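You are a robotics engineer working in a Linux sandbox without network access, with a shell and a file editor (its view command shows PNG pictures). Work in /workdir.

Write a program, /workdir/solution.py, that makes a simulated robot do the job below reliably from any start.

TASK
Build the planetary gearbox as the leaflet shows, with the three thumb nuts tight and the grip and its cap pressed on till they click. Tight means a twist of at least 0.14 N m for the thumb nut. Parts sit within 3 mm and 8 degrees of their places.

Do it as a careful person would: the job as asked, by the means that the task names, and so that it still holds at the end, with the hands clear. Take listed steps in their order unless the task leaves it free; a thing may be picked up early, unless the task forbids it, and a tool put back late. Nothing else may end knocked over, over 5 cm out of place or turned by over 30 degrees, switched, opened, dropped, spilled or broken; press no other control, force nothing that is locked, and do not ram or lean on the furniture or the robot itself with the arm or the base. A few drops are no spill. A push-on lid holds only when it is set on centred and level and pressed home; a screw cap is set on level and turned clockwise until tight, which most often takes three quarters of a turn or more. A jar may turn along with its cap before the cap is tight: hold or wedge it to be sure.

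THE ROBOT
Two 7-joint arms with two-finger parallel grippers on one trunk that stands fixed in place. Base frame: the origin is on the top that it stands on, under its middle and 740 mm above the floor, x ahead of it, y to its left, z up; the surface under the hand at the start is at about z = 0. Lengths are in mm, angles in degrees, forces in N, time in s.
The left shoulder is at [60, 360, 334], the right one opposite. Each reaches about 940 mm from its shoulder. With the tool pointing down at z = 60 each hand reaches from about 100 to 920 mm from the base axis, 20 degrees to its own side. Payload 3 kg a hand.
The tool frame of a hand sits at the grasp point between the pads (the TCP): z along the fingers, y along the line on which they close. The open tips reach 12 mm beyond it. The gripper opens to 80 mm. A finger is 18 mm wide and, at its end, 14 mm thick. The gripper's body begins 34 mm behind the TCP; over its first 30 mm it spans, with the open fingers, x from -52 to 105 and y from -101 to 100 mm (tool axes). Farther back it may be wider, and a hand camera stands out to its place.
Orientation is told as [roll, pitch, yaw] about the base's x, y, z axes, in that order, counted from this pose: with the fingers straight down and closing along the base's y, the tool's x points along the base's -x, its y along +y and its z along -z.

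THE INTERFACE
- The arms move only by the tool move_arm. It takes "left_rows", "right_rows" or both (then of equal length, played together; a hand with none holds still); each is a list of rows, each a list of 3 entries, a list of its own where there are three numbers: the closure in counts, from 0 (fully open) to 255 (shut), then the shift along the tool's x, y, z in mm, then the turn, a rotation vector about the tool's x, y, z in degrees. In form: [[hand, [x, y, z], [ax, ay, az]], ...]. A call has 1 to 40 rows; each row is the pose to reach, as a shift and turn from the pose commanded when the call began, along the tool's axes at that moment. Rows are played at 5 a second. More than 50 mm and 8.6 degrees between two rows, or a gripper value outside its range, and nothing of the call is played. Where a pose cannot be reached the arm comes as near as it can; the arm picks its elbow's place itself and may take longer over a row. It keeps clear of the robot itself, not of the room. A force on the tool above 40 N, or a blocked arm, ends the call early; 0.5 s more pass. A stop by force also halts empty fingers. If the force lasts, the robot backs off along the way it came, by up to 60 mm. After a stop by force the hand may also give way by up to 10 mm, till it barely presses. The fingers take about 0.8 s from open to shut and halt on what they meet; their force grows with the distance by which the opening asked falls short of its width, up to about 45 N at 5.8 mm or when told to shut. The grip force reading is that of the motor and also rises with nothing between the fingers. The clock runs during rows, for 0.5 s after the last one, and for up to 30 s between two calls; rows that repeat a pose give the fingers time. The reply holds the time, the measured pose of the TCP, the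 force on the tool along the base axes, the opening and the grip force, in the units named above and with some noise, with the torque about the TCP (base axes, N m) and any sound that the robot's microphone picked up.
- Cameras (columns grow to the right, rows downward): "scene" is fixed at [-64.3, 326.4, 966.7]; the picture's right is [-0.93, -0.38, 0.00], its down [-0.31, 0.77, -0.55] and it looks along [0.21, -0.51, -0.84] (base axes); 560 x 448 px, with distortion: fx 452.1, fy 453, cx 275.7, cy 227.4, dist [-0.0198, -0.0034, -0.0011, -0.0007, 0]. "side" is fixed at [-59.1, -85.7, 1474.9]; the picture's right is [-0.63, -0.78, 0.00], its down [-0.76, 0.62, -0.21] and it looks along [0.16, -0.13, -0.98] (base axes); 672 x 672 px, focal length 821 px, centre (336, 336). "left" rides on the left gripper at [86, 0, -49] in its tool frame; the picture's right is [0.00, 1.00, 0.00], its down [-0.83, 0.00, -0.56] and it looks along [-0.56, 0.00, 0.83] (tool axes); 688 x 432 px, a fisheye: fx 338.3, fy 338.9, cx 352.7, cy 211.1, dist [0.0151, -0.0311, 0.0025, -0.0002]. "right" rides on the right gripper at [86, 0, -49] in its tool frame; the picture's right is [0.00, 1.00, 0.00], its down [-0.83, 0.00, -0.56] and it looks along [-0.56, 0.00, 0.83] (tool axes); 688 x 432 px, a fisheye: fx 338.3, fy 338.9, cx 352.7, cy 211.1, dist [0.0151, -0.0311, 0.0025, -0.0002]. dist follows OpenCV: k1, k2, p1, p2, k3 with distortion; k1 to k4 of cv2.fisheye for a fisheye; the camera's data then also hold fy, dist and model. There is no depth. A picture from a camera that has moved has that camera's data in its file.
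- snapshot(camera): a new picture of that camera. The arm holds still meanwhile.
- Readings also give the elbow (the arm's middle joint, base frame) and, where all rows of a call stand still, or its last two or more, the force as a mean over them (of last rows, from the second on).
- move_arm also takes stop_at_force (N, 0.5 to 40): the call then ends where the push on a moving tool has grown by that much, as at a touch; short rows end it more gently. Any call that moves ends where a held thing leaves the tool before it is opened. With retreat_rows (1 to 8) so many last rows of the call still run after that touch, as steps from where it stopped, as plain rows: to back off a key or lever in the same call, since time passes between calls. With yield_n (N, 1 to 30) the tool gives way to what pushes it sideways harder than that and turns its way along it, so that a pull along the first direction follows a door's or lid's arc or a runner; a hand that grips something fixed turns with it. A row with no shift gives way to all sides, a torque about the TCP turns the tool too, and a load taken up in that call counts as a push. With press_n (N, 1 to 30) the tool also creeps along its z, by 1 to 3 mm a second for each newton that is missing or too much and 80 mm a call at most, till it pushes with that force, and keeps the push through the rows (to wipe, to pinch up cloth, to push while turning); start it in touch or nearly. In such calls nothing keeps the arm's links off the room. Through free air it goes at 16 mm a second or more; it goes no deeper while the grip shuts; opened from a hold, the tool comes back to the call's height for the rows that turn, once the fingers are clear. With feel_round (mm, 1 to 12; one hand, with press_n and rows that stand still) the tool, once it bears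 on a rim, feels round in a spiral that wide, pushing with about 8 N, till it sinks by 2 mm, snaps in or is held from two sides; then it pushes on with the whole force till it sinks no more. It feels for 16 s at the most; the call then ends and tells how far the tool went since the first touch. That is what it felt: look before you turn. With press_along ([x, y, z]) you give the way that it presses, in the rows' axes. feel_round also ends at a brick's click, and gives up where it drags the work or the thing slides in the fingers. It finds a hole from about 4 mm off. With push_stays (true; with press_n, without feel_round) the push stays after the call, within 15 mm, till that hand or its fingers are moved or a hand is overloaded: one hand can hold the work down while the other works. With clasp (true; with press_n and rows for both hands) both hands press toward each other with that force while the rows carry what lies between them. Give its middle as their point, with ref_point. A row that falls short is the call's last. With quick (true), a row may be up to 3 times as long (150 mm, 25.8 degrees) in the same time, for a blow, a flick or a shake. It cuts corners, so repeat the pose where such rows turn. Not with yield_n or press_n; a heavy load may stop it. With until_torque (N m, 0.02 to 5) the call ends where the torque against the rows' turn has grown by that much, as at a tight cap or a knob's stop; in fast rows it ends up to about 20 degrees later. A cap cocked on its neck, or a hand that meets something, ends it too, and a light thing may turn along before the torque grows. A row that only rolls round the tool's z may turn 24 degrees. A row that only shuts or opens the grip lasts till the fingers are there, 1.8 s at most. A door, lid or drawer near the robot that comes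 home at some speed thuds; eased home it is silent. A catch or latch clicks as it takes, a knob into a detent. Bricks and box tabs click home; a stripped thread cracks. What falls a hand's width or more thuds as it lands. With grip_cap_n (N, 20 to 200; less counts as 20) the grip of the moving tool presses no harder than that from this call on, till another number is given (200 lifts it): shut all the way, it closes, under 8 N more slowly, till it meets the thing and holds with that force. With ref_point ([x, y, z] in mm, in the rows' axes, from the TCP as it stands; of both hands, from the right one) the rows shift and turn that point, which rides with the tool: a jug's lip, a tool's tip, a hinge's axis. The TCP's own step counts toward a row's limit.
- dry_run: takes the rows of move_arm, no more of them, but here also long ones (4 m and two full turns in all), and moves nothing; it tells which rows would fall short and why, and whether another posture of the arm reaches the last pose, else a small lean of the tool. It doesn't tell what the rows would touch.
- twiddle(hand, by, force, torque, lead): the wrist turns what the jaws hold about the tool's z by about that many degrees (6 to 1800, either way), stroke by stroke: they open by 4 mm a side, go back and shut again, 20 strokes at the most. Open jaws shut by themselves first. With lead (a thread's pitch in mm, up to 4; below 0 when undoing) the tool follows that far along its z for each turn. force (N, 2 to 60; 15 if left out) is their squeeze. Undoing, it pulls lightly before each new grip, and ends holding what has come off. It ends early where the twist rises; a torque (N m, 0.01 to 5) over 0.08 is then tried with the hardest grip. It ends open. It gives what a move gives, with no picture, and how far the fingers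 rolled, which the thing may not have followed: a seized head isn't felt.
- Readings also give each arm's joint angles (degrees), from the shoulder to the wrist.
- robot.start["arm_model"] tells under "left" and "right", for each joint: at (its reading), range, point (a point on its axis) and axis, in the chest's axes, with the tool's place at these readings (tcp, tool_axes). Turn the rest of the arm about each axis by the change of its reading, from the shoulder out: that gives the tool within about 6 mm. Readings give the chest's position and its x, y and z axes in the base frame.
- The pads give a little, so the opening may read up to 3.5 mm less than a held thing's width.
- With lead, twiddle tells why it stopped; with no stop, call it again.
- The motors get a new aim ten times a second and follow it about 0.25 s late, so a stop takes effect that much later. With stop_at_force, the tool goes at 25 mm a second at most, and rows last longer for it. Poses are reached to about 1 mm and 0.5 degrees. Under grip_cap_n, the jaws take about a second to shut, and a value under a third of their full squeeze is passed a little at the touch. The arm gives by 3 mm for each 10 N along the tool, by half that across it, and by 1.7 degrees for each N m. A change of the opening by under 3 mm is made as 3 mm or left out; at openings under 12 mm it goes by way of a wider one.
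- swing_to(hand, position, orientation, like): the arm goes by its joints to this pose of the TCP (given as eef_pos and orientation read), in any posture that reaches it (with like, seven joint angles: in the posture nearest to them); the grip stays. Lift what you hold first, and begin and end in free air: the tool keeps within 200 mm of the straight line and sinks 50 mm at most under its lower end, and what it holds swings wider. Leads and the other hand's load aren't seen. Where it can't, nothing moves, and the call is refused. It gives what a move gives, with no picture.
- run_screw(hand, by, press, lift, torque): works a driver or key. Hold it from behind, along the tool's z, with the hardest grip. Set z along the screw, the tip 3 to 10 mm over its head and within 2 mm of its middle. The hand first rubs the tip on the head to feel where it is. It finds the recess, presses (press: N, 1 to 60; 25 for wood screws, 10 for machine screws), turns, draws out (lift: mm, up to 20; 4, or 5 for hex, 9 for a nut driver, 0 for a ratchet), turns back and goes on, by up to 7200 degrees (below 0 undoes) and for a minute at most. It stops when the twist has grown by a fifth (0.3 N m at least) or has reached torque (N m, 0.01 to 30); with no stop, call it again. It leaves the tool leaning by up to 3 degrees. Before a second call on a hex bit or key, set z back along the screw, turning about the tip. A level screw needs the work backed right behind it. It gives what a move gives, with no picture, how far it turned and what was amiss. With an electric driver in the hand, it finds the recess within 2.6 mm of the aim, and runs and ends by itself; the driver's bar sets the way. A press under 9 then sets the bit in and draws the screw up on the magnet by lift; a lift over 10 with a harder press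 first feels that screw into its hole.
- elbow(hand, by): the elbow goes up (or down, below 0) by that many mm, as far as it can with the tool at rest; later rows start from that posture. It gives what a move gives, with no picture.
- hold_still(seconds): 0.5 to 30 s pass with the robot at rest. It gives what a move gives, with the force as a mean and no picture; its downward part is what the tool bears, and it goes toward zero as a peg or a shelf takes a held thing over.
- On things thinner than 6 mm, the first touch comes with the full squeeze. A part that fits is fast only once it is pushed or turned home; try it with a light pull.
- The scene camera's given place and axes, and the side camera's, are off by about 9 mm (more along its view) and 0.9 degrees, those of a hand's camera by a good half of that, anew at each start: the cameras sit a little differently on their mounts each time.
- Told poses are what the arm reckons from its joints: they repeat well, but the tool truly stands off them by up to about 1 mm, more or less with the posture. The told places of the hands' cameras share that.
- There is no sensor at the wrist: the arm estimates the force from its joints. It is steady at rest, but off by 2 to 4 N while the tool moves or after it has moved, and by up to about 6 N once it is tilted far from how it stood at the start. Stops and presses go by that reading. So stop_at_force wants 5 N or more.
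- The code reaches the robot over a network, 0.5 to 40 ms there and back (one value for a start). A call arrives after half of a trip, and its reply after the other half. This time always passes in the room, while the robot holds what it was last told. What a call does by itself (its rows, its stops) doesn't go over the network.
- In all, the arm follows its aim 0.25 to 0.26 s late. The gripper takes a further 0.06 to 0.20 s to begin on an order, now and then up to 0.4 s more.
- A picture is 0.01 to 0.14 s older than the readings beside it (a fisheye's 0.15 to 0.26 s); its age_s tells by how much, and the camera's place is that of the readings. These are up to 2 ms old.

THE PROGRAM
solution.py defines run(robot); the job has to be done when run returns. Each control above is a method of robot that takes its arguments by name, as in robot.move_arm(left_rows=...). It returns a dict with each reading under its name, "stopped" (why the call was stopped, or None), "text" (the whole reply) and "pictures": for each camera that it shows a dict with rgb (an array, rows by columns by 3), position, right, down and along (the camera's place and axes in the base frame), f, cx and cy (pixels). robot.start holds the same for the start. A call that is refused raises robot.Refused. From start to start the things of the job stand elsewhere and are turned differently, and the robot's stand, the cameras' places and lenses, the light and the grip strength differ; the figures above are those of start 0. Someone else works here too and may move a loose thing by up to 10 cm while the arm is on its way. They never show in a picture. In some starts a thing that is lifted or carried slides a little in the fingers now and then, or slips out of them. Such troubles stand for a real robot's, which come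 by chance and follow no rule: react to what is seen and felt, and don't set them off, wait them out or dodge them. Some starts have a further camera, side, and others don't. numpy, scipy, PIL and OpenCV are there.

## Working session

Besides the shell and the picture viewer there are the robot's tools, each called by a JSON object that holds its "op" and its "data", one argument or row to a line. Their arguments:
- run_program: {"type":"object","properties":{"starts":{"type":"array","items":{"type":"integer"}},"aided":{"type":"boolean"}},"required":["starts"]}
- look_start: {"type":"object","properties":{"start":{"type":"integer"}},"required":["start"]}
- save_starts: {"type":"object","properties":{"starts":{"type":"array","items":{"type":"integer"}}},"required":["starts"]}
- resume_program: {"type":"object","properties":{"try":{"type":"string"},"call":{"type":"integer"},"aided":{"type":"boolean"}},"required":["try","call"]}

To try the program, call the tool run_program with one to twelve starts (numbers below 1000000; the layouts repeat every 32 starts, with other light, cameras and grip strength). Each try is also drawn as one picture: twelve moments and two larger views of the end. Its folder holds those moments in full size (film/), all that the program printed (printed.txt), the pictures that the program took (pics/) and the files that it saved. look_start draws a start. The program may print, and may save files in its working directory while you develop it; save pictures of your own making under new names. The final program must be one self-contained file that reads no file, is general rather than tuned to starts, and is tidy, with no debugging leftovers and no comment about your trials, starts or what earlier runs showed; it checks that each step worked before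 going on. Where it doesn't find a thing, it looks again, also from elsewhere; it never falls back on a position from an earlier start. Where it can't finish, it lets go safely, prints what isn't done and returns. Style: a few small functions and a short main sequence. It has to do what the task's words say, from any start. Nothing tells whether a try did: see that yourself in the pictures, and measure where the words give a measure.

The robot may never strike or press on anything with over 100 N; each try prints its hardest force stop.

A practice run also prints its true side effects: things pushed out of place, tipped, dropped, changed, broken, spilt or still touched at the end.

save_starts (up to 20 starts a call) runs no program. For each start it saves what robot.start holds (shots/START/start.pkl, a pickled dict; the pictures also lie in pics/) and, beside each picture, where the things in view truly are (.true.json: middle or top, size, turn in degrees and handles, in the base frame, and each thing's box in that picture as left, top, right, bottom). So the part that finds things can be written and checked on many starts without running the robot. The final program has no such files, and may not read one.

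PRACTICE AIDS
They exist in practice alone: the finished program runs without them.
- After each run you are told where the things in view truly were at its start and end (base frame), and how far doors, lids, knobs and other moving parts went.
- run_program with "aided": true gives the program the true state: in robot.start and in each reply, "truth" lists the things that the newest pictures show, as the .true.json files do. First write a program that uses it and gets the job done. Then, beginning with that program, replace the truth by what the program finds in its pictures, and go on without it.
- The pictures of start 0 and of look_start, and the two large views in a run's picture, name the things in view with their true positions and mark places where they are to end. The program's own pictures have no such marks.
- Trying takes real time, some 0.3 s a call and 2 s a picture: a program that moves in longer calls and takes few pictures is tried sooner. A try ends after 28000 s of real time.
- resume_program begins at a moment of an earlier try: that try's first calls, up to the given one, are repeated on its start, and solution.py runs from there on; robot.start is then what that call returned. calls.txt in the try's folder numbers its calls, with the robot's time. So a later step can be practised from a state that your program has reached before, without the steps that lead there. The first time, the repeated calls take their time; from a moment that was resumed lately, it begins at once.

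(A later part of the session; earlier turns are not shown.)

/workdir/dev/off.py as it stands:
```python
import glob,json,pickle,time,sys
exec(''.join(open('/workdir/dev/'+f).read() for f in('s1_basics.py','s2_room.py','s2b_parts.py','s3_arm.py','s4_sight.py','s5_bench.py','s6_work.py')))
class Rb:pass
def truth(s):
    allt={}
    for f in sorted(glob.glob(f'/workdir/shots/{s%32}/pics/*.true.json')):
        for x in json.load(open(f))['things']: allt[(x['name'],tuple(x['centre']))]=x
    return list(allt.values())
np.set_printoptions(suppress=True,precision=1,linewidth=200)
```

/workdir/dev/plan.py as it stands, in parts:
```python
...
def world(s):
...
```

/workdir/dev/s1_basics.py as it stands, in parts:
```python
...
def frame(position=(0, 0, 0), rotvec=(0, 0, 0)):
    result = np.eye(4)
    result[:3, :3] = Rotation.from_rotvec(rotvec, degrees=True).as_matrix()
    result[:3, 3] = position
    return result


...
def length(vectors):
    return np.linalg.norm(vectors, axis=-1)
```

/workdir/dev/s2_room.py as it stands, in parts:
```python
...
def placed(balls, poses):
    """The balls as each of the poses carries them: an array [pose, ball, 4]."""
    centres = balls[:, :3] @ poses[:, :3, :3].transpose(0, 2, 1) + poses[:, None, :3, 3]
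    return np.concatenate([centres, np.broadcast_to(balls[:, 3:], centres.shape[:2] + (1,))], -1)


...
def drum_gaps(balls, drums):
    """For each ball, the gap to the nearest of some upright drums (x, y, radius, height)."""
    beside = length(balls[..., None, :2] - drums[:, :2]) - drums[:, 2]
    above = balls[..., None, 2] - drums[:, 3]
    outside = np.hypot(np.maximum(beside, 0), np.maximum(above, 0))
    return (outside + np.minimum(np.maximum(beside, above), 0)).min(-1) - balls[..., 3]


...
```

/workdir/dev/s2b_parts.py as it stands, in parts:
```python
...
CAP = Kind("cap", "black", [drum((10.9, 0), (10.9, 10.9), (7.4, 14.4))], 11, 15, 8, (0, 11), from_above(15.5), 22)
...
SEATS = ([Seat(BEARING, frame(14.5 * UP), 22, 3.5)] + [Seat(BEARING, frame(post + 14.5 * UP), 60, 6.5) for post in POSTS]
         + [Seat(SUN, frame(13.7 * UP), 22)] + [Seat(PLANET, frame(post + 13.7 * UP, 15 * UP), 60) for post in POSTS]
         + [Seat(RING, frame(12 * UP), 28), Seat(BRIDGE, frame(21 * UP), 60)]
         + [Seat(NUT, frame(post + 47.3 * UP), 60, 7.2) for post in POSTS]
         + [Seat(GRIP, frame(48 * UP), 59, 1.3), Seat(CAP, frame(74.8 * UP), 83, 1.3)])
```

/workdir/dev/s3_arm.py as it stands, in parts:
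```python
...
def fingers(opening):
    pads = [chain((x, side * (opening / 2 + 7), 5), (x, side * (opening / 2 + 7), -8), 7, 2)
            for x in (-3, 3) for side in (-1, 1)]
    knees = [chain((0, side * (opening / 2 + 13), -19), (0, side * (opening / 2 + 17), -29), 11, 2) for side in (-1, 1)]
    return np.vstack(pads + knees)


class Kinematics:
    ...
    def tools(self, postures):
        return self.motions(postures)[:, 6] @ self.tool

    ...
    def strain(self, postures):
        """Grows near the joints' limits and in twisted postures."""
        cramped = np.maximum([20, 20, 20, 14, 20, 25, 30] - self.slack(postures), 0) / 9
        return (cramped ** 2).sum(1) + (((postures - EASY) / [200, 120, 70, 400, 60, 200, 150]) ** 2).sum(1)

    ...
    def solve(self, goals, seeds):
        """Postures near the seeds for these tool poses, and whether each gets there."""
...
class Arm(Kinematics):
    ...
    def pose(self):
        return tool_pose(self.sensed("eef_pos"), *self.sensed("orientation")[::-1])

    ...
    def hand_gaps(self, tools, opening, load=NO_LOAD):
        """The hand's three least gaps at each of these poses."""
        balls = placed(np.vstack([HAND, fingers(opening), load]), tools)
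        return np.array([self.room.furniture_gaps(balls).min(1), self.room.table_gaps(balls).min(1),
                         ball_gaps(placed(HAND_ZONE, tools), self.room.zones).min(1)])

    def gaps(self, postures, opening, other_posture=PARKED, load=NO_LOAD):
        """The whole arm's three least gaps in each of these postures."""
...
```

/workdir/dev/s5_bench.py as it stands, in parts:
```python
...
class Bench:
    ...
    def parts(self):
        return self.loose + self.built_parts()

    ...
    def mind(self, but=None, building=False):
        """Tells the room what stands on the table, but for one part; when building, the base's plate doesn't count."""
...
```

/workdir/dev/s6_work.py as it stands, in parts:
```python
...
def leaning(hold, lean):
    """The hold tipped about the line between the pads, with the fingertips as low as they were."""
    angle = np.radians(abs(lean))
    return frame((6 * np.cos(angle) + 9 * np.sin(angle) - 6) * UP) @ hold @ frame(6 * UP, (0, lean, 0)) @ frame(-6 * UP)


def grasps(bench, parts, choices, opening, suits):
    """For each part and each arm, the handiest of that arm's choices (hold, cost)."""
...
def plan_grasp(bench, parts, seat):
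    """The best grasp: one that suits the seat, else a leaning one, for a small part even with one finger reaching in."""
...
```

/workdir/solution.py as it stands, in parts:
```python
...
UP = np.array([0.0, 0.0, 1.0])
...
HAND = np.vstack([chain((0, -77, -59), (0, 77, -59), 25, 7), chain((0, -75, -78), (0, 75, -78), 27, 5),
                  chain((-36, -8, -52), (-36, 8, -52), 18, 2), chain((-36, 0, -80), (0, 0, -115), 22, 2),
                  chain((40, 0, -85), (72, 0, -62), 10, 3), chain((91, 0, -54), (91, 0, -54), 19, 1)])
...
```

View /workdir/start0/pics/000_side.png

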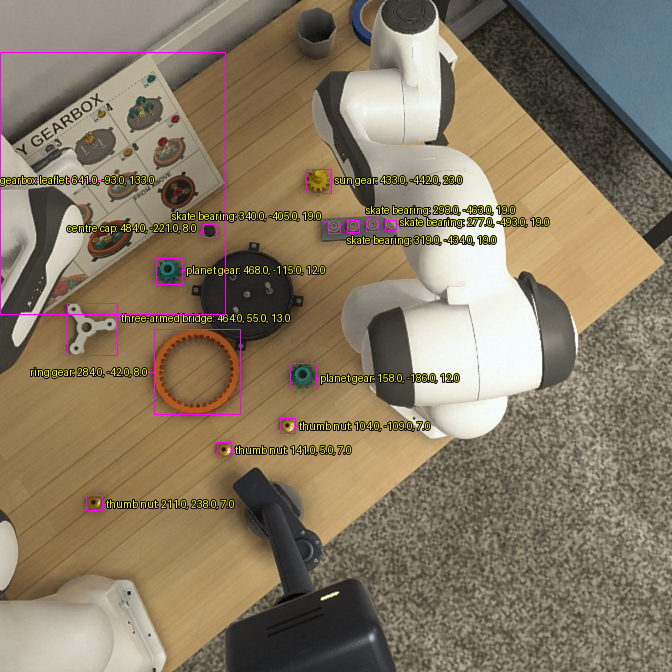

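```bash
cd /workdir/dev; cat > t15.py <<'E'
exec(open('/workdir/dev/plan.py').read().split("if __"+"name__")[0])
def desc(b,G):
    arm,part,q=G.arm,G.part,G.posture;b.mind(but=part)
    low=arm.solve((part.pose@G.hold)[None],[q])[0];g=arm.gaps(low,G.opening)[:,0]
    T=arm.tools(q)[0]
    return f'{arm.side[0]} c{G.cost-G.hold[2,3]/2:.1f} str{arm.strain(low)[0]:.1f}'+('F' if abs(q[4])>90 else '')+f' L{np.degrees(np.arcsin(T[2,0])):.0f} gaps {g[0]:.0f},{g[1]:.0f},{g[2]:.0f}'
for s in map(int,sys.argv[1:]):
    b=world(s)
    for seat in SEATS:
        kind=seat.kind;parts=[p for p in b.loose if p.kind is kind]
        if not parts: b.built.append(seat);continue
        G0=None
        try: G0=plan_grasp(b,parts,seat)
        except Trouble: pass
        if G0 is None or not G0.suits:
            part=G0.part if G0 else parts[0]
            print(s,kind.name,part.place)
            f=grasps(b,[part],{a:[(h,0) for h in kind.holds] for a in b.arms},kind.width+12,True)
            print('    direct',[desc(b,G) for G in f])
            for lean in LEANS:
                f=grasps(b,[part],{a:[(leaning(h,lean),0) for h in kind.holds] for a in b.arms},kind.width+12,True)
                if f and lean: print('    lean',lean,[desc(b,G) for G in f])
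        b.loose.remove(G0.part if G0 else parts[0]);b.built.append(seat)
E
(python3 t15.py 0 16 19 > /tmp/a.txt &  python3 t15.py 4 5 15 31 > /tmp/b.txt; wait); cat /tmp/a.txt /tmp/b.txt
```

```text
0 bearing [ 277. -493.]
    direct ['r c13.3 str5.0F L0 gaps 177,5,66']
    lean -25 ['r c4.1 str2.2 L-25 gaps 172,6,96']
    lean -15 ['r c6.7 str3.1 L-15 gaps 175,6,82']
    lean 15 ['r c5.2 str2.1 L15 gaps 175,6,82']
    lean 30 ['r c1.9 str0.6 L30 gaps 181,8,87', 'l c6.6 str3.5 L30 gaps 180,4,47']
    lean 42 ['r c1.5 str0.4 L42 gaps 186,7,107', 'l c4.1 str2.2 L42 gaps 181,6,37']
    lean 49 ['r c1.4 str0.3 L49 gaps 191,8,111', 'l c5.1 str2.2 L49 gaps 180,5,31']
    lean 54 ['r c1.4 str0.3 L54 gaps 195,7,114', 'l c7.2 str2.4 L54 gaps 165,3,17']
0 bearing [ 340. -405.]
    direct ['r c12.8 str5.4F L0 gaps 118,6,118']
    lean -25 ['r c4.2 str2.8 L-25 gaps 122,7,85', 'l c1.8 str0.6 L-25 gaps 116,7,89']
    lean -15 ['r c4.9 str2.9 L-15 gaps 123,7,83', 'l c1.8 str0.4 L-15 gaps 120,7,79']
    lean 15 ['r c2.1 str0.5 L15 gaps 147,7,108', 'l c5.0 str2.2 L15 gaps 125,5,78']
    lean 30 ['r c1.1 str0.1 L30 gaps 118,8,127', 'l c2.2 str1.0 L30 gaps 121,8,122']
    lean 42 ['r c1.6 str0.0 L42 gaps 75,6,142', 'l c2.6 str1.4 L42 gaps 107,8,93']
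    lean 49 ['r c1.4 str0.1 L49 gaps 46,6,154', 'l c3.4 str2.2 L49 gaps 110,8,81']
    lean 54 ['r c1.8 str0.8 L54 gaps 99,7,97', 'l c2.9 str1.7 L54 gaps 99,7,97']
0 bearing [ 319. -434.]
    direct ['r c12.9 str5.1F L0 gaps 138,5,97']
    lean -25 ['r c4.4 str2.8 L-25 gaps 141,7,77', 'l c1.7 str0.5 L-25 gaps 137,7,63']
    lean -15 ['r c6.5 str3.3 L-15 gaps 141,7,74', 'l c1.9 str0.5 L-15 gaps 139,7,65']
    lean 15 ['r c2.9 str0.9 L15 gaps 166,7,87', 'l c5.1 str2.3 L15 gaps 143,5,67']
    lean 30 ['r c1.2 str0.2 L30 gaps 139,8,119', 'l c3.8 str2.4 L30 gaps 133,8,84']
    lean 42 ['r c1.1 str0.2 L42 gaps 101,8,126', 'l c3.3 str1.2 L42 gaps 123,6,89']
    lean 49 ['r c1.1 str0.2 L49 gaps 78,8,130', 'l c3.3 str2.0 L49 gaps 128,8,61']
    lean 54 ['r c1.1 str0.2 L54 gaps 59,7,133', 'l c3.4 str1.7 L54 gaps 118,6,77']
0 bearing [ 298. -463.]
    direct ['r c13.1 str5.0F L-0 gaps 165,5,90']
    lean -25 ['r c3.7 str2.3 L-25 gaps 154,7,90', 'l c1.7 str0.5 L-25 gaps 162,7,52']
    lean -15 ['r c6.1 str2.7 L-15 gaps 158,6,89']
    lean 15 ['r c3.2 str1.1 L15 gaps 182,7,84']
    lean 30 ['r c1.2 str0.2 L30 gaps 151,8,106', 'l c3.6 str2.1 L30 gaps 162,8,48']
    lean 42 ['r c1.2 str0.3 L42 gaps 122,8,108', 'l c4.2 str2.0 L42 gaps 161,6,39']
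    lean 49 ['r c1.2 str0.3 L49 gaps 96,8,112', 'l c4.0 str2.2 L49 gaps 147,8,44']
    lean 54 ['r c1.8 str0.7 L54 gaps 183,7,86', 'l c5.0 str2.2 L54 gaps 145,5,42']
0 planet gear [ 128. -560.]
    direct ['r c14.8 str5.2F L0 gaps 312,47,66']
    lean -25 ['r c8.1 str9.3 L-25 gaps 300,52,75']
    lean -15 ['r c12.2 str4.3F L-15 gaps 361,42,-3']
    lean 15 ['r c14.7 str11.5F L15 gaps 330,44,19']
    lean 30 ['r c2.0 str0.7 L30 gaps 303,53,57']
    lean 42 ['r c1.0 str0.1 L42 gaps 297,53,80']
    lean 49 ['r c1.0 str0.1 L49 gaps 292,53,94']
    lean 54 ['r c1.0 str0.2 L54 gaps 289,43,103']
0 thumb nut [211. 238.]
    direct ['r c1.2 str0.3 L0 gaps 251,11,36', 'l c13.8 str5.6F L-0 gaps 198,10,36']
    lean -25 ['r c1.3 str0.3 L-25 gaps 239,16,42', 'l c19.7 str13.6F L-25 gaps 162,16,15']
    lean -15 ['r c1.2 str0.3 L-15 gaps 242,14,35', 'l c14.4 str7.6F L-15 gaps 163,14,25']
    lean 15 ['r c1.4 str0.4 L15 gaps 268,14,25', 'l c14.5 str6.9F L15 gaps 163,14,25']
    lean 30 ['r c1.3 str0.5 L30 gaps 238,17,36', 'l c2.6 str1.0 L30 gaps 176,17,25']
    lean 42 ['r c1.4 str0.5 L42 gaps 197,17,44', 'l c1.0 str0.0 L42 gaps 176,17,48']
    lean 49 ['r c1.5 str0.6 L49 gaps 184,17,29', 'l c0.9 str0.1 L49 gaps 176,17,61']
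    lean 54 ['r c1.8 str0.6 L54 gaps 150,7,51', 'l c1.1 str0.1 L54 gaps 176,7,71']
16 bearing [ 253. -451.]
    direct ['r c15.5 str5.4F L0 gaps 213,6,59']
    lean -25 ['r c5.3 str2.6 L-25 gaps 169,6,89', 'l c2.1 str0.9 L-25 gaps 185,7,27']
    lean -15 ['r c15.1 str11.8F L-15 gaps 198,7,13', 'l c1.9 str0.5 L-15 gaps 204,7,24']
    lean 15 ['r c12.6 str10.1F L15 gaps 229,7,34', 'l c3.0 str1.4 L15 gaps 218,7,26']
    lean 30 ['r c2.1 str0.6 L30 gaps 195,8,53', 'l c3.3 str2.0 L30 gaps 195,8,29']
    lean 42 ['r c1.0 str0.1 L42 gaps 183,8,75', 'l c2.8 str1.1 L42 gaps 183,6,34']
    lean 49 ['r c1.0 str0.1 L49 gaps 170,8,88', 'l c3.1 str1.5 L49 gaps 176,8,21']
    lean 54 ['r c1.0 str0.0 L54 gaps 125,7,96', 'l c4.6 str1.6 L54 gaps 171,5,22']
16 planet gear [ 455. -392.]
    direct ['r c0.9 str0.0 L0 gaps 58,47,185']
    lean -25 ['r c2.8 str1.3 L-25 gaps 56,52,109', 'l c1.4 str0.4 L-25 gaps 23,19,144']
    lean -15 ['r c2.1 str1.1 L-15 gaps 70,50,134']
    lean 15 ['r c0.8 str0.0 L15 gaps 42,50,205']
    lean 30 ['r c0.8 str0.0 L30 gaps 23,53,224', 'l c2.3 str1.2 L30 gaps 66,53,95']
    lean 42 ['r c2.4 str1.5 L42 gaps 26,53,186', 'l c2.3 str1.2 L42 gaps 71,51,76']
    lean 49 ['r c2.4 str1.5 L49 gaps 25,53,186', 'l c2.4 str1.3 L49 gaps 71,44,63']
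    lean 54 ['r c2.4 str1.5 L54 gaps 24,43,186', 'l c2.5 str1.4 L54 gaps 72,39,54']
16 thumb nut [156. 146.]
    direct ['r c1.1 str0.2 L0 gaps 275,10,44', 'l c12.4 str5.3F L-0 gaps 208,11,62']
    lean -25 ['r c1.6 str0.5 L-25 gaps 268,16,54', 'l c3.6 str1.9 L-25 gaps 201,16,82']
    lean -15 ['r c1.2 str0.3 L-15 gaps 271,14,35', 'l c13.0 str11.7F L-15 gaps 163,14,27']
    lean 15 ['r c1.1 str0.2 L15 gaps 275,14,33', 'l c9.1 str8.5F L15 gaps 185,14,56']
    lean 30 ['r c1.2 str0.3 L30 gaps 280,17,28', 'l c1.3 str0.2 L30 gaps 201,17,66']
    lean 42 ['r c1.2 str0.4 L42 gaps 241,17,30', 'l c1.0 str0.1 L42 gaps 200,17,79']
    lean 49 ['r c1.2 str0.4 L49 gaps 215,17,32', 'l c1.0 str0.1 L49 gaps 200,17,80']
    lean 54 ['r c1.5 str0.4 L54 gaps 211,7,33', 'l c1.2 str0.1 L54 gaps 193,7,95']
16 grip [  54. -510.]
    direct ['r c23.4 str7.7F L-0 gaps 380,22,7']
    lean -15 ['r c17.2 str7.2F L-15 gaps 379,40,24']
    lean 42 ['r c2.8 str1.1 L42 gaps 371,40,26']
    lean 49 ['r c1.7 str0.4 L49 gaps 368,53,39']
    lean 54 ['r c1.3 str0.2 L54 gaps 366,46,48']
16 cap [ 172. -368.]
    direct []
19 bearing [ 203. -281.]
    direct ['r c25.1 str20.9F L0 gaps 235,-3,1', 'l c11.8 str0.8 L-0 gaps 236,4,-2']
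    lean -25 ['l c3.9 str1.0 L-25 gaps 204,5,18']
    lean -15 ['r c18.8 str6.8F L-15 gaps 211,5,10', 'l c6.0 str0.9 L-15 gaps 215,5,10']
    lean 30 ['l c4.9 str0.5 L30 gaps 220,5,11']
    lean 42 ['r c3.4 str1.0 L42 gaps 197,6,27', 'l c2.2 str0.6 L42 gaps 185,6,27']
    lean 49 ['r c2.9 str0.3 L49 gaps 168,5,35', 'l c2.9 str0.7 L49 gaps 164,5,35']
    lean 54 ['r c2.3 str0.4 L54 gaps 162,7,18', 'l c2.9 str0.9 L54 gaps 151,7,18']
19 thumb nut [532. 279.]
    direct []
    lean -25 ['r c2.7 str1.2 L-25 gaps 15,16,122', 'l c2.9 str1.4 L-25 gaps 14,16,186']
    lean -15 ['r c4.4 str0.7 L-15 gaps 8,14,159', 'l c3.8 str0.2 L-15 gaps 8,14,204']
    lean 30 ['r c6.6 str1.0 L30 gaps 4,17,135', 'l c4.3 str1.5 L30 gaps 13,17,170']
    lean 42 ['r c2.7 str1.4 L42 gaps 16,17,113', 'l c4.1 str1.9 L42 gaps 19,17,153']
    lean 49 ['r c3.6 str1.2 L49 gaps 11,17,97', 'l c2.9 str1.7 L49 gaps 22,17,140']
    lean 54 ['r c3.8 str1.3 L54 gaps 12,7,89', 'l c3.1 str1.6 L54 gaps 24,7,134']
19 thumb nut [184. 305.]
    direct []
    lean -25 ['r c6.0 str0.7 L-25 gaps 226,16,5']
    lean 42 ['r c8.6 str0.7 L42 gaps 217,17,0']
    lean 49 ['r c5.4 str0.7 L49 gaps 180,17,7', 'l c5.7 str0.6 L49 gaps 235,17,8']
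    lean 54 ['r c3.1 str0.8 L54 gaps 161,7,15', 'l c2.7 str0.1 L54 gaps 179,7,14']
19 cap [ 359. -410.]
    direct ['r c11.4 str5.6F L-0 gaps 135,10,139']
    lean -25 ['r c2.6 str1.4 L-25 gaps 121,16,174', 'l c1.3 str0.4 L-25 gaps 134,16,91']
    lean -15 ['r c2.6 str1.5 L-15 gaps 147,14,149', 'l c1.4 str0.4 L-15 gaps 147,14,98']
    lean 15 ['r c1.0 str0.0 L15 gaps 138,14,110', 'l c2.4 str1.3 L15 gaps 149,14,77']
    lean 30 ['r c0.8 str0.0 L30 gaps 109,17,135', 'l c2.2 str1.1 L30 gaps 173,17,52']
    lean 42 ['r c0.8 str0.0 L42 gaps 75,17,158', 'l c2.1 str1.1 L42 gaps 97,17,139']
    lean 49 ['r c0.8 str0.0 L49 gaps 57,17,171', 'l c2.2 str1.2 L49 gaps 110,17,124']
    lean 54 ['r c1.0 str0.1 L54 gaps 40,7,180', 'l c2.5 str1.2 L54 gaps 97,7,125']
4 thumb nut [238. 350.]
    direct ['l c15.0 str6.0F L-0 gaps 207,10,23']
    lean -25 ['r c1.9 str0.9 L-25 gaps 166,16,48', 'l c22.5 str13.2F L-25 gaps 151,16,5']
    lean -15 ['r c1.7 str0.8 L-15 gaps 187,9,37', 'l c14.5 str7.1F L-15 gaps 184,14,34']
    lean 15 ['r c2.9 str0.9 L15 gaps 214,14,16', 'l c15.2 str6.3F L15 gaps 214,14,16']
    lean 30 ['r c1.9 str0.9 L30 gaps 200,17,28']
    lean 42 ['r c1.8 str0.8 L42 gaps 161,17,35', 'l c1.3 str0.1 L42 gaps 154,13,34']
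    lean 49 ['r c1.8 str0.9 L49 gaps 133,10,48', 'l c0.9 str0.0 L49 gaps 133,10,48']
    lean 54 ['r c2.2 str1.0 L54 gaps 133,7,57', 'l c1.1 str0.1 L54 gaps 133,7,57']
4 thumb nut [241. 531.]
    direct ['l c11.3 str5.0F L-0 gaps 199,11,99']
    lean -25 ['l c3.1 str1.6 L-25 gaps 192,16,126']
    lean -15 ['l c7.7 str2.7 L-15 gaps 194,14,93']
    lean 15 ['l c3.5 str1.2 L15 gaps 209,14,62']
    lean 30 ['l c1.0 str0.1 L30 gaps 195,17,87']
    lean 42 ['l c0.9 str0.1 L42 gaps 181,17,110']
    lean 49 ['l c0.9 str0.1 L49 gaps 173,17,123']
    lean 54 ['l c1.1 str0.1 L54 gaps 167,7,133']
4 thumb nut [559. 460.]
    direct []
    lean -25 ['l c3.9 str0.6 L-25 gaps 9,16,220']
    lean -15 ['l c5.5 str0.3 L-15 gaps 5,14,222']
    lean 30 ['l c10.9 str5.1F L30 gaps 4,17,222']
    lean 42 ['l c6.7 str4.3F L42 gaps 11,17,221']
    lean 49 ['l c3.3 str1.4 L49 gaps 14,17,181']
    lean 54 ['l c3.2 str1.5 L54 gaps 18,7,175']
5 sun gear [110.  10.]
    direct []
    lean -25 ['r c3.2 str1.1 L-25 gaps 281,7,61', 'l c3.3 str1.3 L-25 gaps 281,7,61']
    lean 42 ['r c4.0 str0.3 L42 gaps 306,3,53', 'l c6.3 str0.3 L42 gaps 293,1,53']
    lean 49 ['r c1.2 str0.3 L49 gaps 298,11,58', 'l c1.1 str0.3 L49 gaps 273,10,57']
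    lean 54 ['r c1.2 str0.3 L54 gaps 290,11,60', 'l c1.1 str0.3 L54 gaps 258,16,60']
5 planet gear [ 156. -264.]
    direct []
    lean -25 ['l c5.5 str0.6 L-25 gaps 273,46,6']
    lean 42 ['r c18.7 str2.3 L42 gaps 264,25,-3', 'l c8.7 str0.8 L42 gaps 240,28,0']
    lean 49 ['r c4.3 str0.6 L49 gaps 213,40,11', 'l c3.9 str0.9 L49 gaps 213,40,11']
    lean 54 ['r c1.7 str0.1 L54 gaps 248,43,19', 'l c2.3 str0.9 L54 gaps 194,43,19']
5 thumb nut [205. 523.]
    direct ['l c13.9 str6.1F L-0 gaps 234,10,68']
    lean -25 ['l c4.2 str2.4 L-25 gaps 227,16,97']
    lean -15 ['l c11.4 str10.7F L-15 gaps 279,14,22']
    lean 15 ['l c9.9 str9.4F L15 gaps 256,14,41']
    lean 30 ['l c1.7 str0.4 L30 gaps 230,17,58']
    lean 42 ['l c0.9 str0.1 L42 gaps 216,17,81']
    lean 49 ['l c0.9 str0.1 L49 gaps 208,17,94']
    lean 54 ['l c1.1 str0.1 L54 gaps 203,7,103']
15 planet gear [  54. -202.]
    direct ['r c23.7 str21.2F L-0 gaps 306,32,-3']
    lean -25 ['l c7.2 str1.4 L-25 gaps 330,2,17']
    lean -15 ['r c17.9 str7.3F L-15 gaps 328,6,15', 'l c1.6 str0.3 L-15 gaps 331,15,21']
    lean 30 ['l c8.8 str2.6 L30 gaps 357,27,4']
    lean 42 ['r c6.0 str1.0 L42 gaps 313,3,24', 'l c7.9 str1.7 L42 gaps 287,18,5']
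    lean 49 ['r c5.5 str1.0 L49 gaps 284,14,9', 'l c6.4 str1.3 L49 gaps 207,14,9']
    lean 54 ['r c3.9 str0.6 L54 gaps 266,11,12', 'l c5.4 str1.3 L54 gaps 181,11,12']
15 thumb nut [307. 414.]
    direct ['l c11.2 str4.9F L-0 gaps 137,10,90']
    lean -25 ['r c1.4 str0.4 L-25 gaps 136,16,27', 'l c2.9 str1.5 L-25 gaps 125,16,126']
    lean -15 ['r c1.4 str0.4 L-15 gaps 130,14,36', 'l c4.4 str2.4 L-15 gaps 122,14,102']
    lean 15 ['r c2.7 str1.6 L15 gaps 122,14,34', 'l c2.7 str1.0 L15 gaps 122,14,61']
    lean 30 ['r c2.2 str1.1 L30 gaps 100,17,83', 'l c0.9 str0.0 L30 gaps 126,17,86']
    lean 42 ['r c2.1 str1.1 L42 gaps 62,17,92', 'l c0.8 str0.0 L42 gaps 98,17,109']
    lean 49 ['r c2.2 str1.1 L49 gaps 39,17,96', 'l c0.8 str0.0 L49 gaps 77,17,122']
    lean 54 ['r c2.5 str1.2 L54 gaps 27,7,99', 'l c1.0 str0.0 L54 gaps 63,7,131']
15 thumb nut [100. 225.]
    direct []
    lean -25 ['r c3.3 str0.6 L-25 gaps 258,16,13']
    lean -15 ['r c8.0 str0.3 L-15 gaps 261,14,1', 'l c21.0 str5.9F L-15 gaps 267,14,-1']
    lean 42 ['r c6.7 str1.1 L42 gaps 244,17,7', 'l c11.3 str1.4 L42 gaps 246,17,-1']
    lean 49 ['r c4.5 str1.8 L49 gaps 222,17,13', 'l c3.5 str0.5 L49 gaps 239,17,13']
    lean 54 ['r c3.5 str2.0 L54 gaps 198,7,22', 'l c1.7 str0.2 L54 gaps 239,7,21']
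15 cap [ 164. -273.]
    direct []
    lean -25 ['r c28.6 str11.0F L-25 gaps 162,16,-4', 'l c6.2 str0.6 L-25 gaps 215,16,5']
    lean 42 ['l c9.6 str0.6 L42 gaps 172,17,-2']
    lean 49 ['r c5.7 str0.7 L49 gaps 150,17,8', 'l c4.8 str0.7 L49 gaps 150,17,8']
    lean 54 ['r c2.8 str0.1 L54 gaps 137,7,15', 'l c3.3 str0.9 L54 gaps 137,7,15']
31 planet gear [ 275. -436.]
    direct ['r c14.8 str5.6F L0 gaps 149,47,69']
    lean -25 ['r c3.8 str2.1 L-25 gaps 145,52,103', 'l c1.5 str0.5 L-25 gaps 155,9,33']
    lean -15 ['r c11.5 str7.7F L-15 gaps 189,50,29', 'l c1.4 str0.4 L-15 gaps 163,38,27']
    lean 15 ['r c9.9 str5.9F L15 gaps 159,50,29', 'l c2.3 str1.2 L15 gaps 184,50,37']
    lean 30 ['r c1.3 str0.2 L30 gaps 140,53,65', 'l c2.3 str1.2 L30 gaps 132,50,59']
    lean 42 ['r c0.8 str0.0 L42 gaps 142,53,88', 'l c2.2 str1.1 L42 gaps 109,47,65']
    lean 49 ['r c0.8 str0.0 L49 gaps 124,53,101', 'l c2.3 str1.3 L49 gaps 85,45,69']
    lean 54 ['r c0.8 str0.0 L54 gaps 111,43,111', 'l c2.5 str1.5 L54 gaps 68,42,71']
31 bridge [309.7 428.6]
    direct ['l c12.8 str5.4F L0 gaps 106,55,93']
    lean -25 ['r c1.5 str0.5 L-25 gaps 147,22,39', 'l c3.3 str2.2 L-25 gaps 191,61,84']
    lean -15 ['l c5.9 str3.0 L-15 gaps 181,59,77']
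    lean 15 ['l c2.5 str1.0 L15 gaps 128,54,103']
    lean 30 ['r c2.1 str1.1 L30 gaps 113,50,113', 'l c1.1 str0.3 L30 gaps 113,50,113']
    lean 42 ['r c2.2 str1.2 L42 gaps 72,46,119', 'l c0.8 str0.0 L42 gaps 125,62,94']
    lean 49 ['r c2.6 str1.5 L49 gaps 47,43,123', 'l c0.8 str0.0 L49 gaps 112,62,108']
    lean 54 ['r c3.4 str2.5 L54 gaps 30,40,126', 'l c0.8 str0.0 L54 gaps 99,52,117']
31 thumb nut [119. 239.]
    direct []
    lean -25 ['r c5.8 str0.3 L-25 gaps 267,16,5']
    lean 42 ['r c9.6 str0.9 L42 gaps 238,17,-1']
    lean 49 ['r c5.5 str1.0 L49 gaps 212,17,8', 'l c5.7 str0.8 L49 gaps 212,17,8']
    lean 54 ['r c3.9 str1.3 L54 gaps 194,7,15', 'l c2.9 str0.1 L54 gaps 245,7,14']
31 cap [  18. -256.]
    direct []
    lean 54 ['r c12.1 str0.9 L54 gaps 336,6,-1']
```

```bash
cd /workdir/dev; cat > t16.py <<'E'
exec(open('/workdir/dev/plan.py').read().split("if __"+"name__")[0])
b=world(16);part=[p for p in b.loose if p.kind is CAP][0];b.loose=[part];b.mind(but=part);arm=b.arms[0]
print(arm.shoulder,part.place)
for lean in (54,56,58):
  for aside in (25,27):
    res=[]
    for yaw in range(0,360,5):
        for y in (-aside,aside):
            g=part.pose@frame(rotvec=yaw*UP)@leaning(CAP.holds[0],lean)@frame((0,y,0))
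            gap=arm.hand_gaps(g[None],80)[:,0]
            res.append((gap[2],gap[1],yaw,y,g[:3,3],length(g[:2,3]-arm.shoulder[:2])))
    res.sort(key=lambda r:-r[0])
    for r in res[:4]: print(lean,'zone %.1f table %.1f yaw %d y %d'%r[:4],r[4],'%.1f'%r[5])
E
python3 t16.py; cat t13.py | head -50; grep -n "" /workdir/runs/017_*/out.txt | cut -c1-170 | tail -60
```

```text
[  60.  -359.8  334.1] [ 172. -368.]
54 zone 8.9 table -16.7 yaw 210 y 25 [ 190.6 -350.6   17.8] 130.9
54 zone 8.4 table -17.8 yaw 265 y -25 [ 184.7 -390.1   17.8] 128.3
54 zone 7.0 table -17.3 yaw 215 y 25 [ 189.  -349.1   17.8] 129.5
54 zone 6.9 table -12.4 yaw 270 y -25 [ 186.6 -388.9   17.8] 129.9
54 zone 9.8 table -18.5 yaw 210 y 27 [ 191.8 -349.    17.8] 132.2
54 zone 9.5 table -19.2 yaw 265 y -27 [ 185.4 -391.9   17.8] 129.4
54 zone 8.1 table -16.4 yaw 215 y 27 [ 190.1 -347.4   17.8] 130.7
54 zone 7.6 table -14.8 yaw 260 y -27 [ 183.2 -393.    17.8] 127.6
56 zone 11.2 table -17.9 yaw 265 y -25 [ 184.8 -390.    17.7] 128.4
56 zone 11.0 table -16.7 yaw 210 y 25 [ 190.7 -350.7   17.7] 131.0
56 zone 10.0 table -17.5 yaw 215 y 25 [ 189.1 -349.1   17.7] 129.6
56 zone 9.5 table -16.1 yaw 260 y -25 [ 182.9 -391.1   17.7] 126.8
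56 zone 12.1 table -19.4 yaw 265 y -27 [ 185.5 -391.9   17.7] 129.5
56 zone 11.1 table -18.6 yaw 210 y 27 [ 191.9 -349.1   17.7] 132.3
56 zone 11.1 table -16.6 yaw 215 y 27 [ 190.2 -347.4   17.7] 130.8
56 zone 10.5 table -14.9 yaw 260 y -27 [ 183.4 -393.    17.7] 127.7
58 zone 13.4 table -18.0 yaw 265 y -25 [ 185.  -390.    17.5] 128.5
58 zone 12.9 table -17.5 yaw 215 y 25 [ 189.2 -349.2   17.5] 129.7
58 zone 12.4 table -16.2 yaw 260 y -25 [ 183.  -391.    17.5] 126.9
58 zone 12.3 table -16.7 yaw 210 y 25 [ 190.8 -350.8   17.5] 131.1
58 zone 14.0 table -16.6 yaw 215 y 27 [ 190.3 -347.5   17.5] 130.8
58 zone 13.5 table -14.9 yaw 260 y -27 [ 183.5 -393.    17.5] 127.8
58 zone 13.4 table -19.5 yaw 265 y -27 [ 185.6 -391.9   17.5] 129.6
58 zone 12.3 table -18.6 yaw 210 y 27 [ 192.  -349.1   17.5] 132.4
src=open('/workdir/dev/t12.py').read();exec(src[:src.index('def box')])
def hand(p):
    H=HAND.copy();H=np.vstack([H,chain((0,0,-245),(0,0,-135),47,4)])
    return H
def gaps(p,which=False):
    H=hand(p);H=np.vstack([H,chain((p[11],-p[12],p[13]),(p[11],p[12],p[13]),p[14],7)])
    B=np.concatenate([np.einsum('nab,kb->nka',T[:,:3,:3],H[:,:3])+T[:,None,:3,3],np.broadcast_to(H[:,3:],(len(T),len(H),1))],-1)
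    g=ball_gaps(B,np.vstack([chain(p[:3],p[3:6],p[6],5),chain((p[7],p[8],p[9]),(0,0,300),p[10],4)]))
    return g.argmin(1) if which else g.min(1)
keep=np.array([not(d[0]['name']=='own' and d[0]['z']==60) and d[0]['lean']<60 and not(d[0]['lean']*np.cos(np.radians(d[0]['yaw']))<-1) and abs(d[0]['lean'])!=45 or d[0]['z']==16 for d in D])
for p0 in([5,6,71,-100,-20,20,100,0,0,170,70,0,77,-59,20],[5,6,71,-100,0,20,96,0,0,130,80,10,77,-59,25],[5,6,61,-100,0,20,96,0,0,150,80,20,60,-70,25]):
  f=least_squares(lambda p:np.r_[gaps(p)[keep],(p-p0)/20],p0,loss='soft_l1',f_scale=2);r=gaps(f.x);print(f.x,keep.sum(),np.percentile(r[keep],[0,5,25,50,75,95,100]))
w=gaps(f.x,True)
for d,x,k,kp in zip(D,r,w,keep):
    if abs(x)>5 and kp: print(d[0]['name'],d[0]['phi'],d[0]['yaw'],d[0]['lean'],d[0]['z'],'%.0f res %.0f'%(d[1],x),k,end=' | ')
14:#16 r move_  t43.7 [258.9, -527.4, 94.9] [-0.1, 50.0, -40.0] F [1.0, -0.4, -2.5] Mz -0.04 w 79.9 
15:#18 r move_  t46.2 [259.0, -526.9, 45.0] [0.2, 55.0, -39.7] F [0.7, 0.2, -0.4] Mz 0.05 w 79.9 
16:#19 r move_ stop_at_force=5 t52.9 [259.0, -527.1, 16.8] [0.2, 54.8, -39.7] F [1.9, -0.1, -0.3] Mz -0.01 w 79.9 {'stopped': "stopped in row 31 (right hand): FORCE"}
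17:TOUCH 55 [259.0, -527.1, 16.9] [0.2, 54.8, -39.7] [1.9, -0.3, -0.3] [-0.05, 0.19, -0.01]
18:#20 r move_  t55.4 [259.0, -527.2, 96.9] [0.2, 54.6, -39.8] F [2.3, -1.4, -2.7] Mz 0.01 w 79.9 
19:#22 r move_  t57.8 [259.0, -526.8, 45.1] [0.2, 60.0, -39.7] F [1.2, -1.6, -2.3] Mz -0.09 w 79.9 
20:#23 r move_ stop_at_force=5 t63.3 [259.3, -527.2, 22.6] [0.2, 59.9, -39.7] F [1.0, -1.0, -0.7] Mz -0.07 w 79.9 {'stopped': "stopped in row 25 (right hand): FORCE"}
21:TOUCH 60 [259.3, -527.2, 22.7] [0.2, 59.9, -39.7] [1.0, -0.9, -0.6] [-0.16, 0.11, -0.06]
22:#24 r move_  t65.8 [258.9, -526.3, 102.4] [0.2, 59.7, -39.7] F [1.2, -1.0, -2.6] Mz -0.1 w 79.9 
23:#26 r move_  t68.2 [259.0, -526.8, 45.2] [-0.1, 65.1, -40.0] F [1.4, -2.1, -0.8] Mz -0.16 w 79.9 
24:#27 r move_ stop_at_force=5 t72.4 [259.2, -527.3, 28.5] [-0.1, 65.0, -39.9] F [2.0, -0.6, -0.5] Mz -0.01 w 79.9 {'stopped': "stopped in row 19 (right hand): FORCE"}
25:TOUCH 65 [259.2, -527.3, 28.5] [-0.1, 65.0, -39.9] [2.0, -0.6, -0.8] [-0.05, 0.16, -0.01]
26:#28 r move_  t75.1 [258.6, -527.1, 108.7] [-0.2, 64.9, -40.0] F [1.1, -0.3, -1.9] Mz 0.07 w 79.9 
27:#31 r move_  t80.6 [351.2, -604.3, 45.0] [-0.2, -20.0, -39.8] F [0.0, -0.3, 0.7] Mz 0.2 w 79.9 
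28:#32 r move_ stop_at_force=5 t87.9 [350.3, -604.0, 15.0] [-0.1, -20.0, -39.8] F [-2.3, 1.1, 4.6] Mz 0.19 w 79.9 {'stopped': "stopped in row 34 (right hand): FORCE"}
29:TOUCH -20 [350.4, -604.0, 15.1] [-0.1, -20.0, -39.8] [-0.6, -0.3, 1.0] [0.25, -0.02, 0.08]
30:#33 r move_  t90.4 [350.8, -604.3, 94.7] [-0.2, -20.1, -39.8] F [-0.3, -0.4, -0.4] Mz 0.12 w 79.9 
31:#35 r move_  t92.8 [352.0, -604.5, 58.4] [0.0, -24.8, -39.9] F [-0.2, 0.0, -0.8] Mz 0.25 w 79.9 
32:#36 r move_ stop_at_force=5 t95.6 [352.4, -605.0, 50.4] [0.1, -24.1, -39.9] F [0.3, -1.4, -1.0] Mz 0.21 w 79.9 
33:TOUCH -25 [352.4, -605.0, 50.4] [0.1, -24.1, -39.9] [0.3, -1.4, -1.0] [0.17, 0.03, 0.18]
34:#37 r move_  t98.1 [353.4, -606.4, 129.9] [0.1, -24.1, -39.9] F [1.6, -1.0, -1.3] Mz 0.13 w 79.9 
35:#41 r move_  t105.7 [351.3, -604.7, 45.0] [0.1, -29.9, -40.3] F [0.6, 0.4, 0.3] Mz 0.09 w 79.9 
36:#42 r move_ stop_at_force=5 t112.6 [350.8, -603.9, 15.3] [0.1, -29.8, -40.3] F [-0.1, -0.4, -0.3] Mz 0.12 w 79.9 {'stopped': "stopped in row 32 (right hand): FORCE"}
37:TOUCH -30 [350.8, -603.9, 15.3] [0.1, -29.8, -40.3] [-0.3, -0.3, -0.4] [0.0, -0.18, 0.11]
38:#43 r move_  t115.2 [350.9, -603.7, 95.6] [0.2, -29.8, -40.3] F [0.5, -0.5, -0.1] Mz 0.12 w 79.9 
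39:#45 r move_  t118.0 [350.9, -604.5, 45.2] [-0.2, -35.1, -40.2] F [0.3, 0.6, 0.4] Mz 0.14 w 79.9 
40:#46 r move_ stop_at_force=5 t125.1 [351.0, -604.0, 15.3] [-0.1, -35.0, -40.2] F [0.4, 0.3, 2.5] Mz 0.1 w 79.9 {'stopped': "stopped in row 33 (right hand): FORCE"}
41:TOUCH -35 [351.0, -604.0, 15.4] [-0.1, -35.0, -40.2] [0.6, 0.4, 2.3] [0.09, 0.02, 0.12]
42:#47 r move_  t127.6 [350.6, -603.6, 95.2] [0.0, -34.8, -40.0] F [1.4, 0.4, -0.9] Mz 0.14 w 79.9 
43:112 45 -15 no option
44:112 45 0 no option
45:112 45 15 T the right arm can't swing there: it found no way there; nothing moved
46:112 45 30 T the right arm can't swing there: it found no way there; nothing moved
47:112 45 40 T the right arm can't swing there: it found no way there; nothing moved
48:112 45 50 T the right arm can't swing there: it found no way there; nothing moved
49:112 50 -30 no option
50:112 50 -15 no option
51:112 50 0 no option
52:112 50 15 T the right arm can't swing there: it found no way there; nothing moved
53:112 50 30 T the right arm can't swing there: it found no way there; nothing moved
54:112 50 40 T the right arm can't swing there: it found no way there; nothing moved
55:112 50 50 T the right arm can't swing there: it found no way there; nothing moved
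56:112 55 -50 T the right arm can't swing there: it found no way there; nothing moved
57:112 55 -40 T the right arm can't swing there: it found no way there; nothing moved
58:112 55 -30 no option
59:112 55 -15 no option
60:112 55 0 no option
61:112 55 15 T the right arm can't swing there: it found no way there; nothing moved
62:112 55 30 T the right arm can't swing there: it found no way there; nothing moved
63:112 55 40 T the right arm can't swing there: it found no way there; nothing moved
64:112 55 50 T the right arm can't swing there: it found no way there; nothing moved
65:112 60 -50 T the right arm can't swing there: it found no way there; nothing moved
66:112 60 -40 T the right arm can't swing there: it found no way there; nothing moved
67:112 60 -30 no option
68:112 60 -15 no option
69:112 60 0 no option
70:112 60 15 T the right arm can't swing there: it found no way there; nothing moved
71:112 60 30 T the right arm can't swing there: it found no way there; nothing moved
72:112 60 40 T the right arm can't swing there: it found no way there; nothing moved
73:112 60 50 T the right arm can't swing there: it found no way there; nothing moved
```

```bash
cd /workdir/dev; cat > t16.py <<'E'
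exec(open('/workdir/dev/plan.py').read().split("if __"+"name__")[0])
b=world(16);part=[p for p in b.loose if p.kind is CAP][0];b.loose=[part];b.mind(but=part);arm=b.arms[0]
print(arm.shoulder,part.place,b.pegs)
D=np.vstack([b.room.drums,b.room.feet])
for lean in (54,):
  for aside in (25,):
    res=[]
    for yaw in range(0,360,10):
        for y in (-aside,aside):
            g=frame(part.pose[:3,3],yaw*UP)@leaning(CAP.holds[0],lean)@frame((0,y,0))
            gap=arm.hand_gaps(g[None],80)[:,0]
            B=placed(np.vstack([HAND,fingers(80)]),g[None])[0]
            G=np.array([drum_gaps(B,d[None]) for d in D]);i,j=np.unravel_index(G.argmin(),G.shape)
            if gap[2]>-8: print(lean,'zone %.1f table %.1f yaw %d y %d'%(gap[2],gap[1],yaw,y),g[:3,3],D[i],j,B[j])
E
python3 t16.py; python3 -c "
from PIL import Image
im=Image.open('/workdir/shots/16/pics/000_scene.png');print(im.size)"; ls /workdir/shots/16/pics
```

```text
[  60.  -359.8  334.1] [ 172. -368.] [array([ 252., -343.]), array([ 252., -379.]), array([ 253., -415.]), array([ 253., -451.])]
54 zone 1.0 table -10.1 yaw 0 y -25 [ 176.9 -393.    17.8] [ 252. -379.    4.   22.] 13 [ 241.7 -385.    20.5   18. ]
54 zone -5.4 table -9.0 yaw 0 y 25 [ 176.9 -343.    17.8] [ 252. -343.    4.   22.] 12 [ 241.7 -351.    20.5   18. ]
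54 zone 4.9 table -11.5 yaw 10 y -25 [ 181.1 -391.8   17.8] [ 252. -379.    4.   22.] 13 [ 243.6 -372.6   20.5   18. ]
54 zone 8.7 table -17.0 yaw 20 y -25 [ 185.1 -389.8   17.8] [ 252. -379.    4.   22.] 12 [ 248.8 -375.2   20.5   18. ]
54 zone 2.0 table -9.8 yaw 30 y -25 [ 188.7 -387.2   17.8] [ 252. -343.    4.   22.] 13 [ 240.9 -347.9   20.5   18. ]
54 zone -6.6 table -14.3 yaw 40 y -25 [ 191.8 -384.    17.8] [ 252. -343.    4.   22.] 12 [ 246.6 -348.5   20.5   18. ]
54 zone -1.7 table -7.9 yaw 310 y 25 [ 194.3 -355.6   17.8] [ 253. -415.    4.   22.] 14 [ 249.5 -421.4   35.7   22. ]
54 zone 6.6 table -11.9 yaw 320 y 25 [ 191.8 -352.    17.8] [ 252. -379.    4.   22.] 13 [ 246.6 -387.5   20.5   18. ]
54 zone 6.7 table -16.3 yaw 330 y 25 [ 188.7 -348.8   17.8] [ 252. -379.    4.   22.] 13 [ 248.9 -374.3   20.5   18. ]
54 zone -7.2 table -7.5 yaw 340 y -25 [ 168.  -393.2   17.8] [ 253. -415.    4.   22.] 14 [ 248.7 -422.5   35.7   22. ]
54 zone 2.7 table -12.8 yaw 340 y 25 [ 185.1 -346.2   17.8] [ 252. -379.    4.   22.] 12 [ 243.3 -375.9   20.5   18. ]
54 zone -3.1 table -7.8 yaw 350 y -25 [ 172.4 -393.5   17.8] [ 253. -415.    4.   22.] 14 [ 257.  -408.4   35.7   22. ]
54 zone -1.3 table -14.7 yaw 350 y 25 [ 181.1 -344.2   17.8] [ 252. -343.    4.   22.] 13 [ 246.4 -347.6   20.5   18. ]
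(560, 448)
000_left.json
000_left.png
000_left.true.json
000_right.json
000_right.png
000_right.true.json
000_scene.json
000_scene.png
000_scene.true.json
000_side.json
000_side.png
000_side.true.json
```

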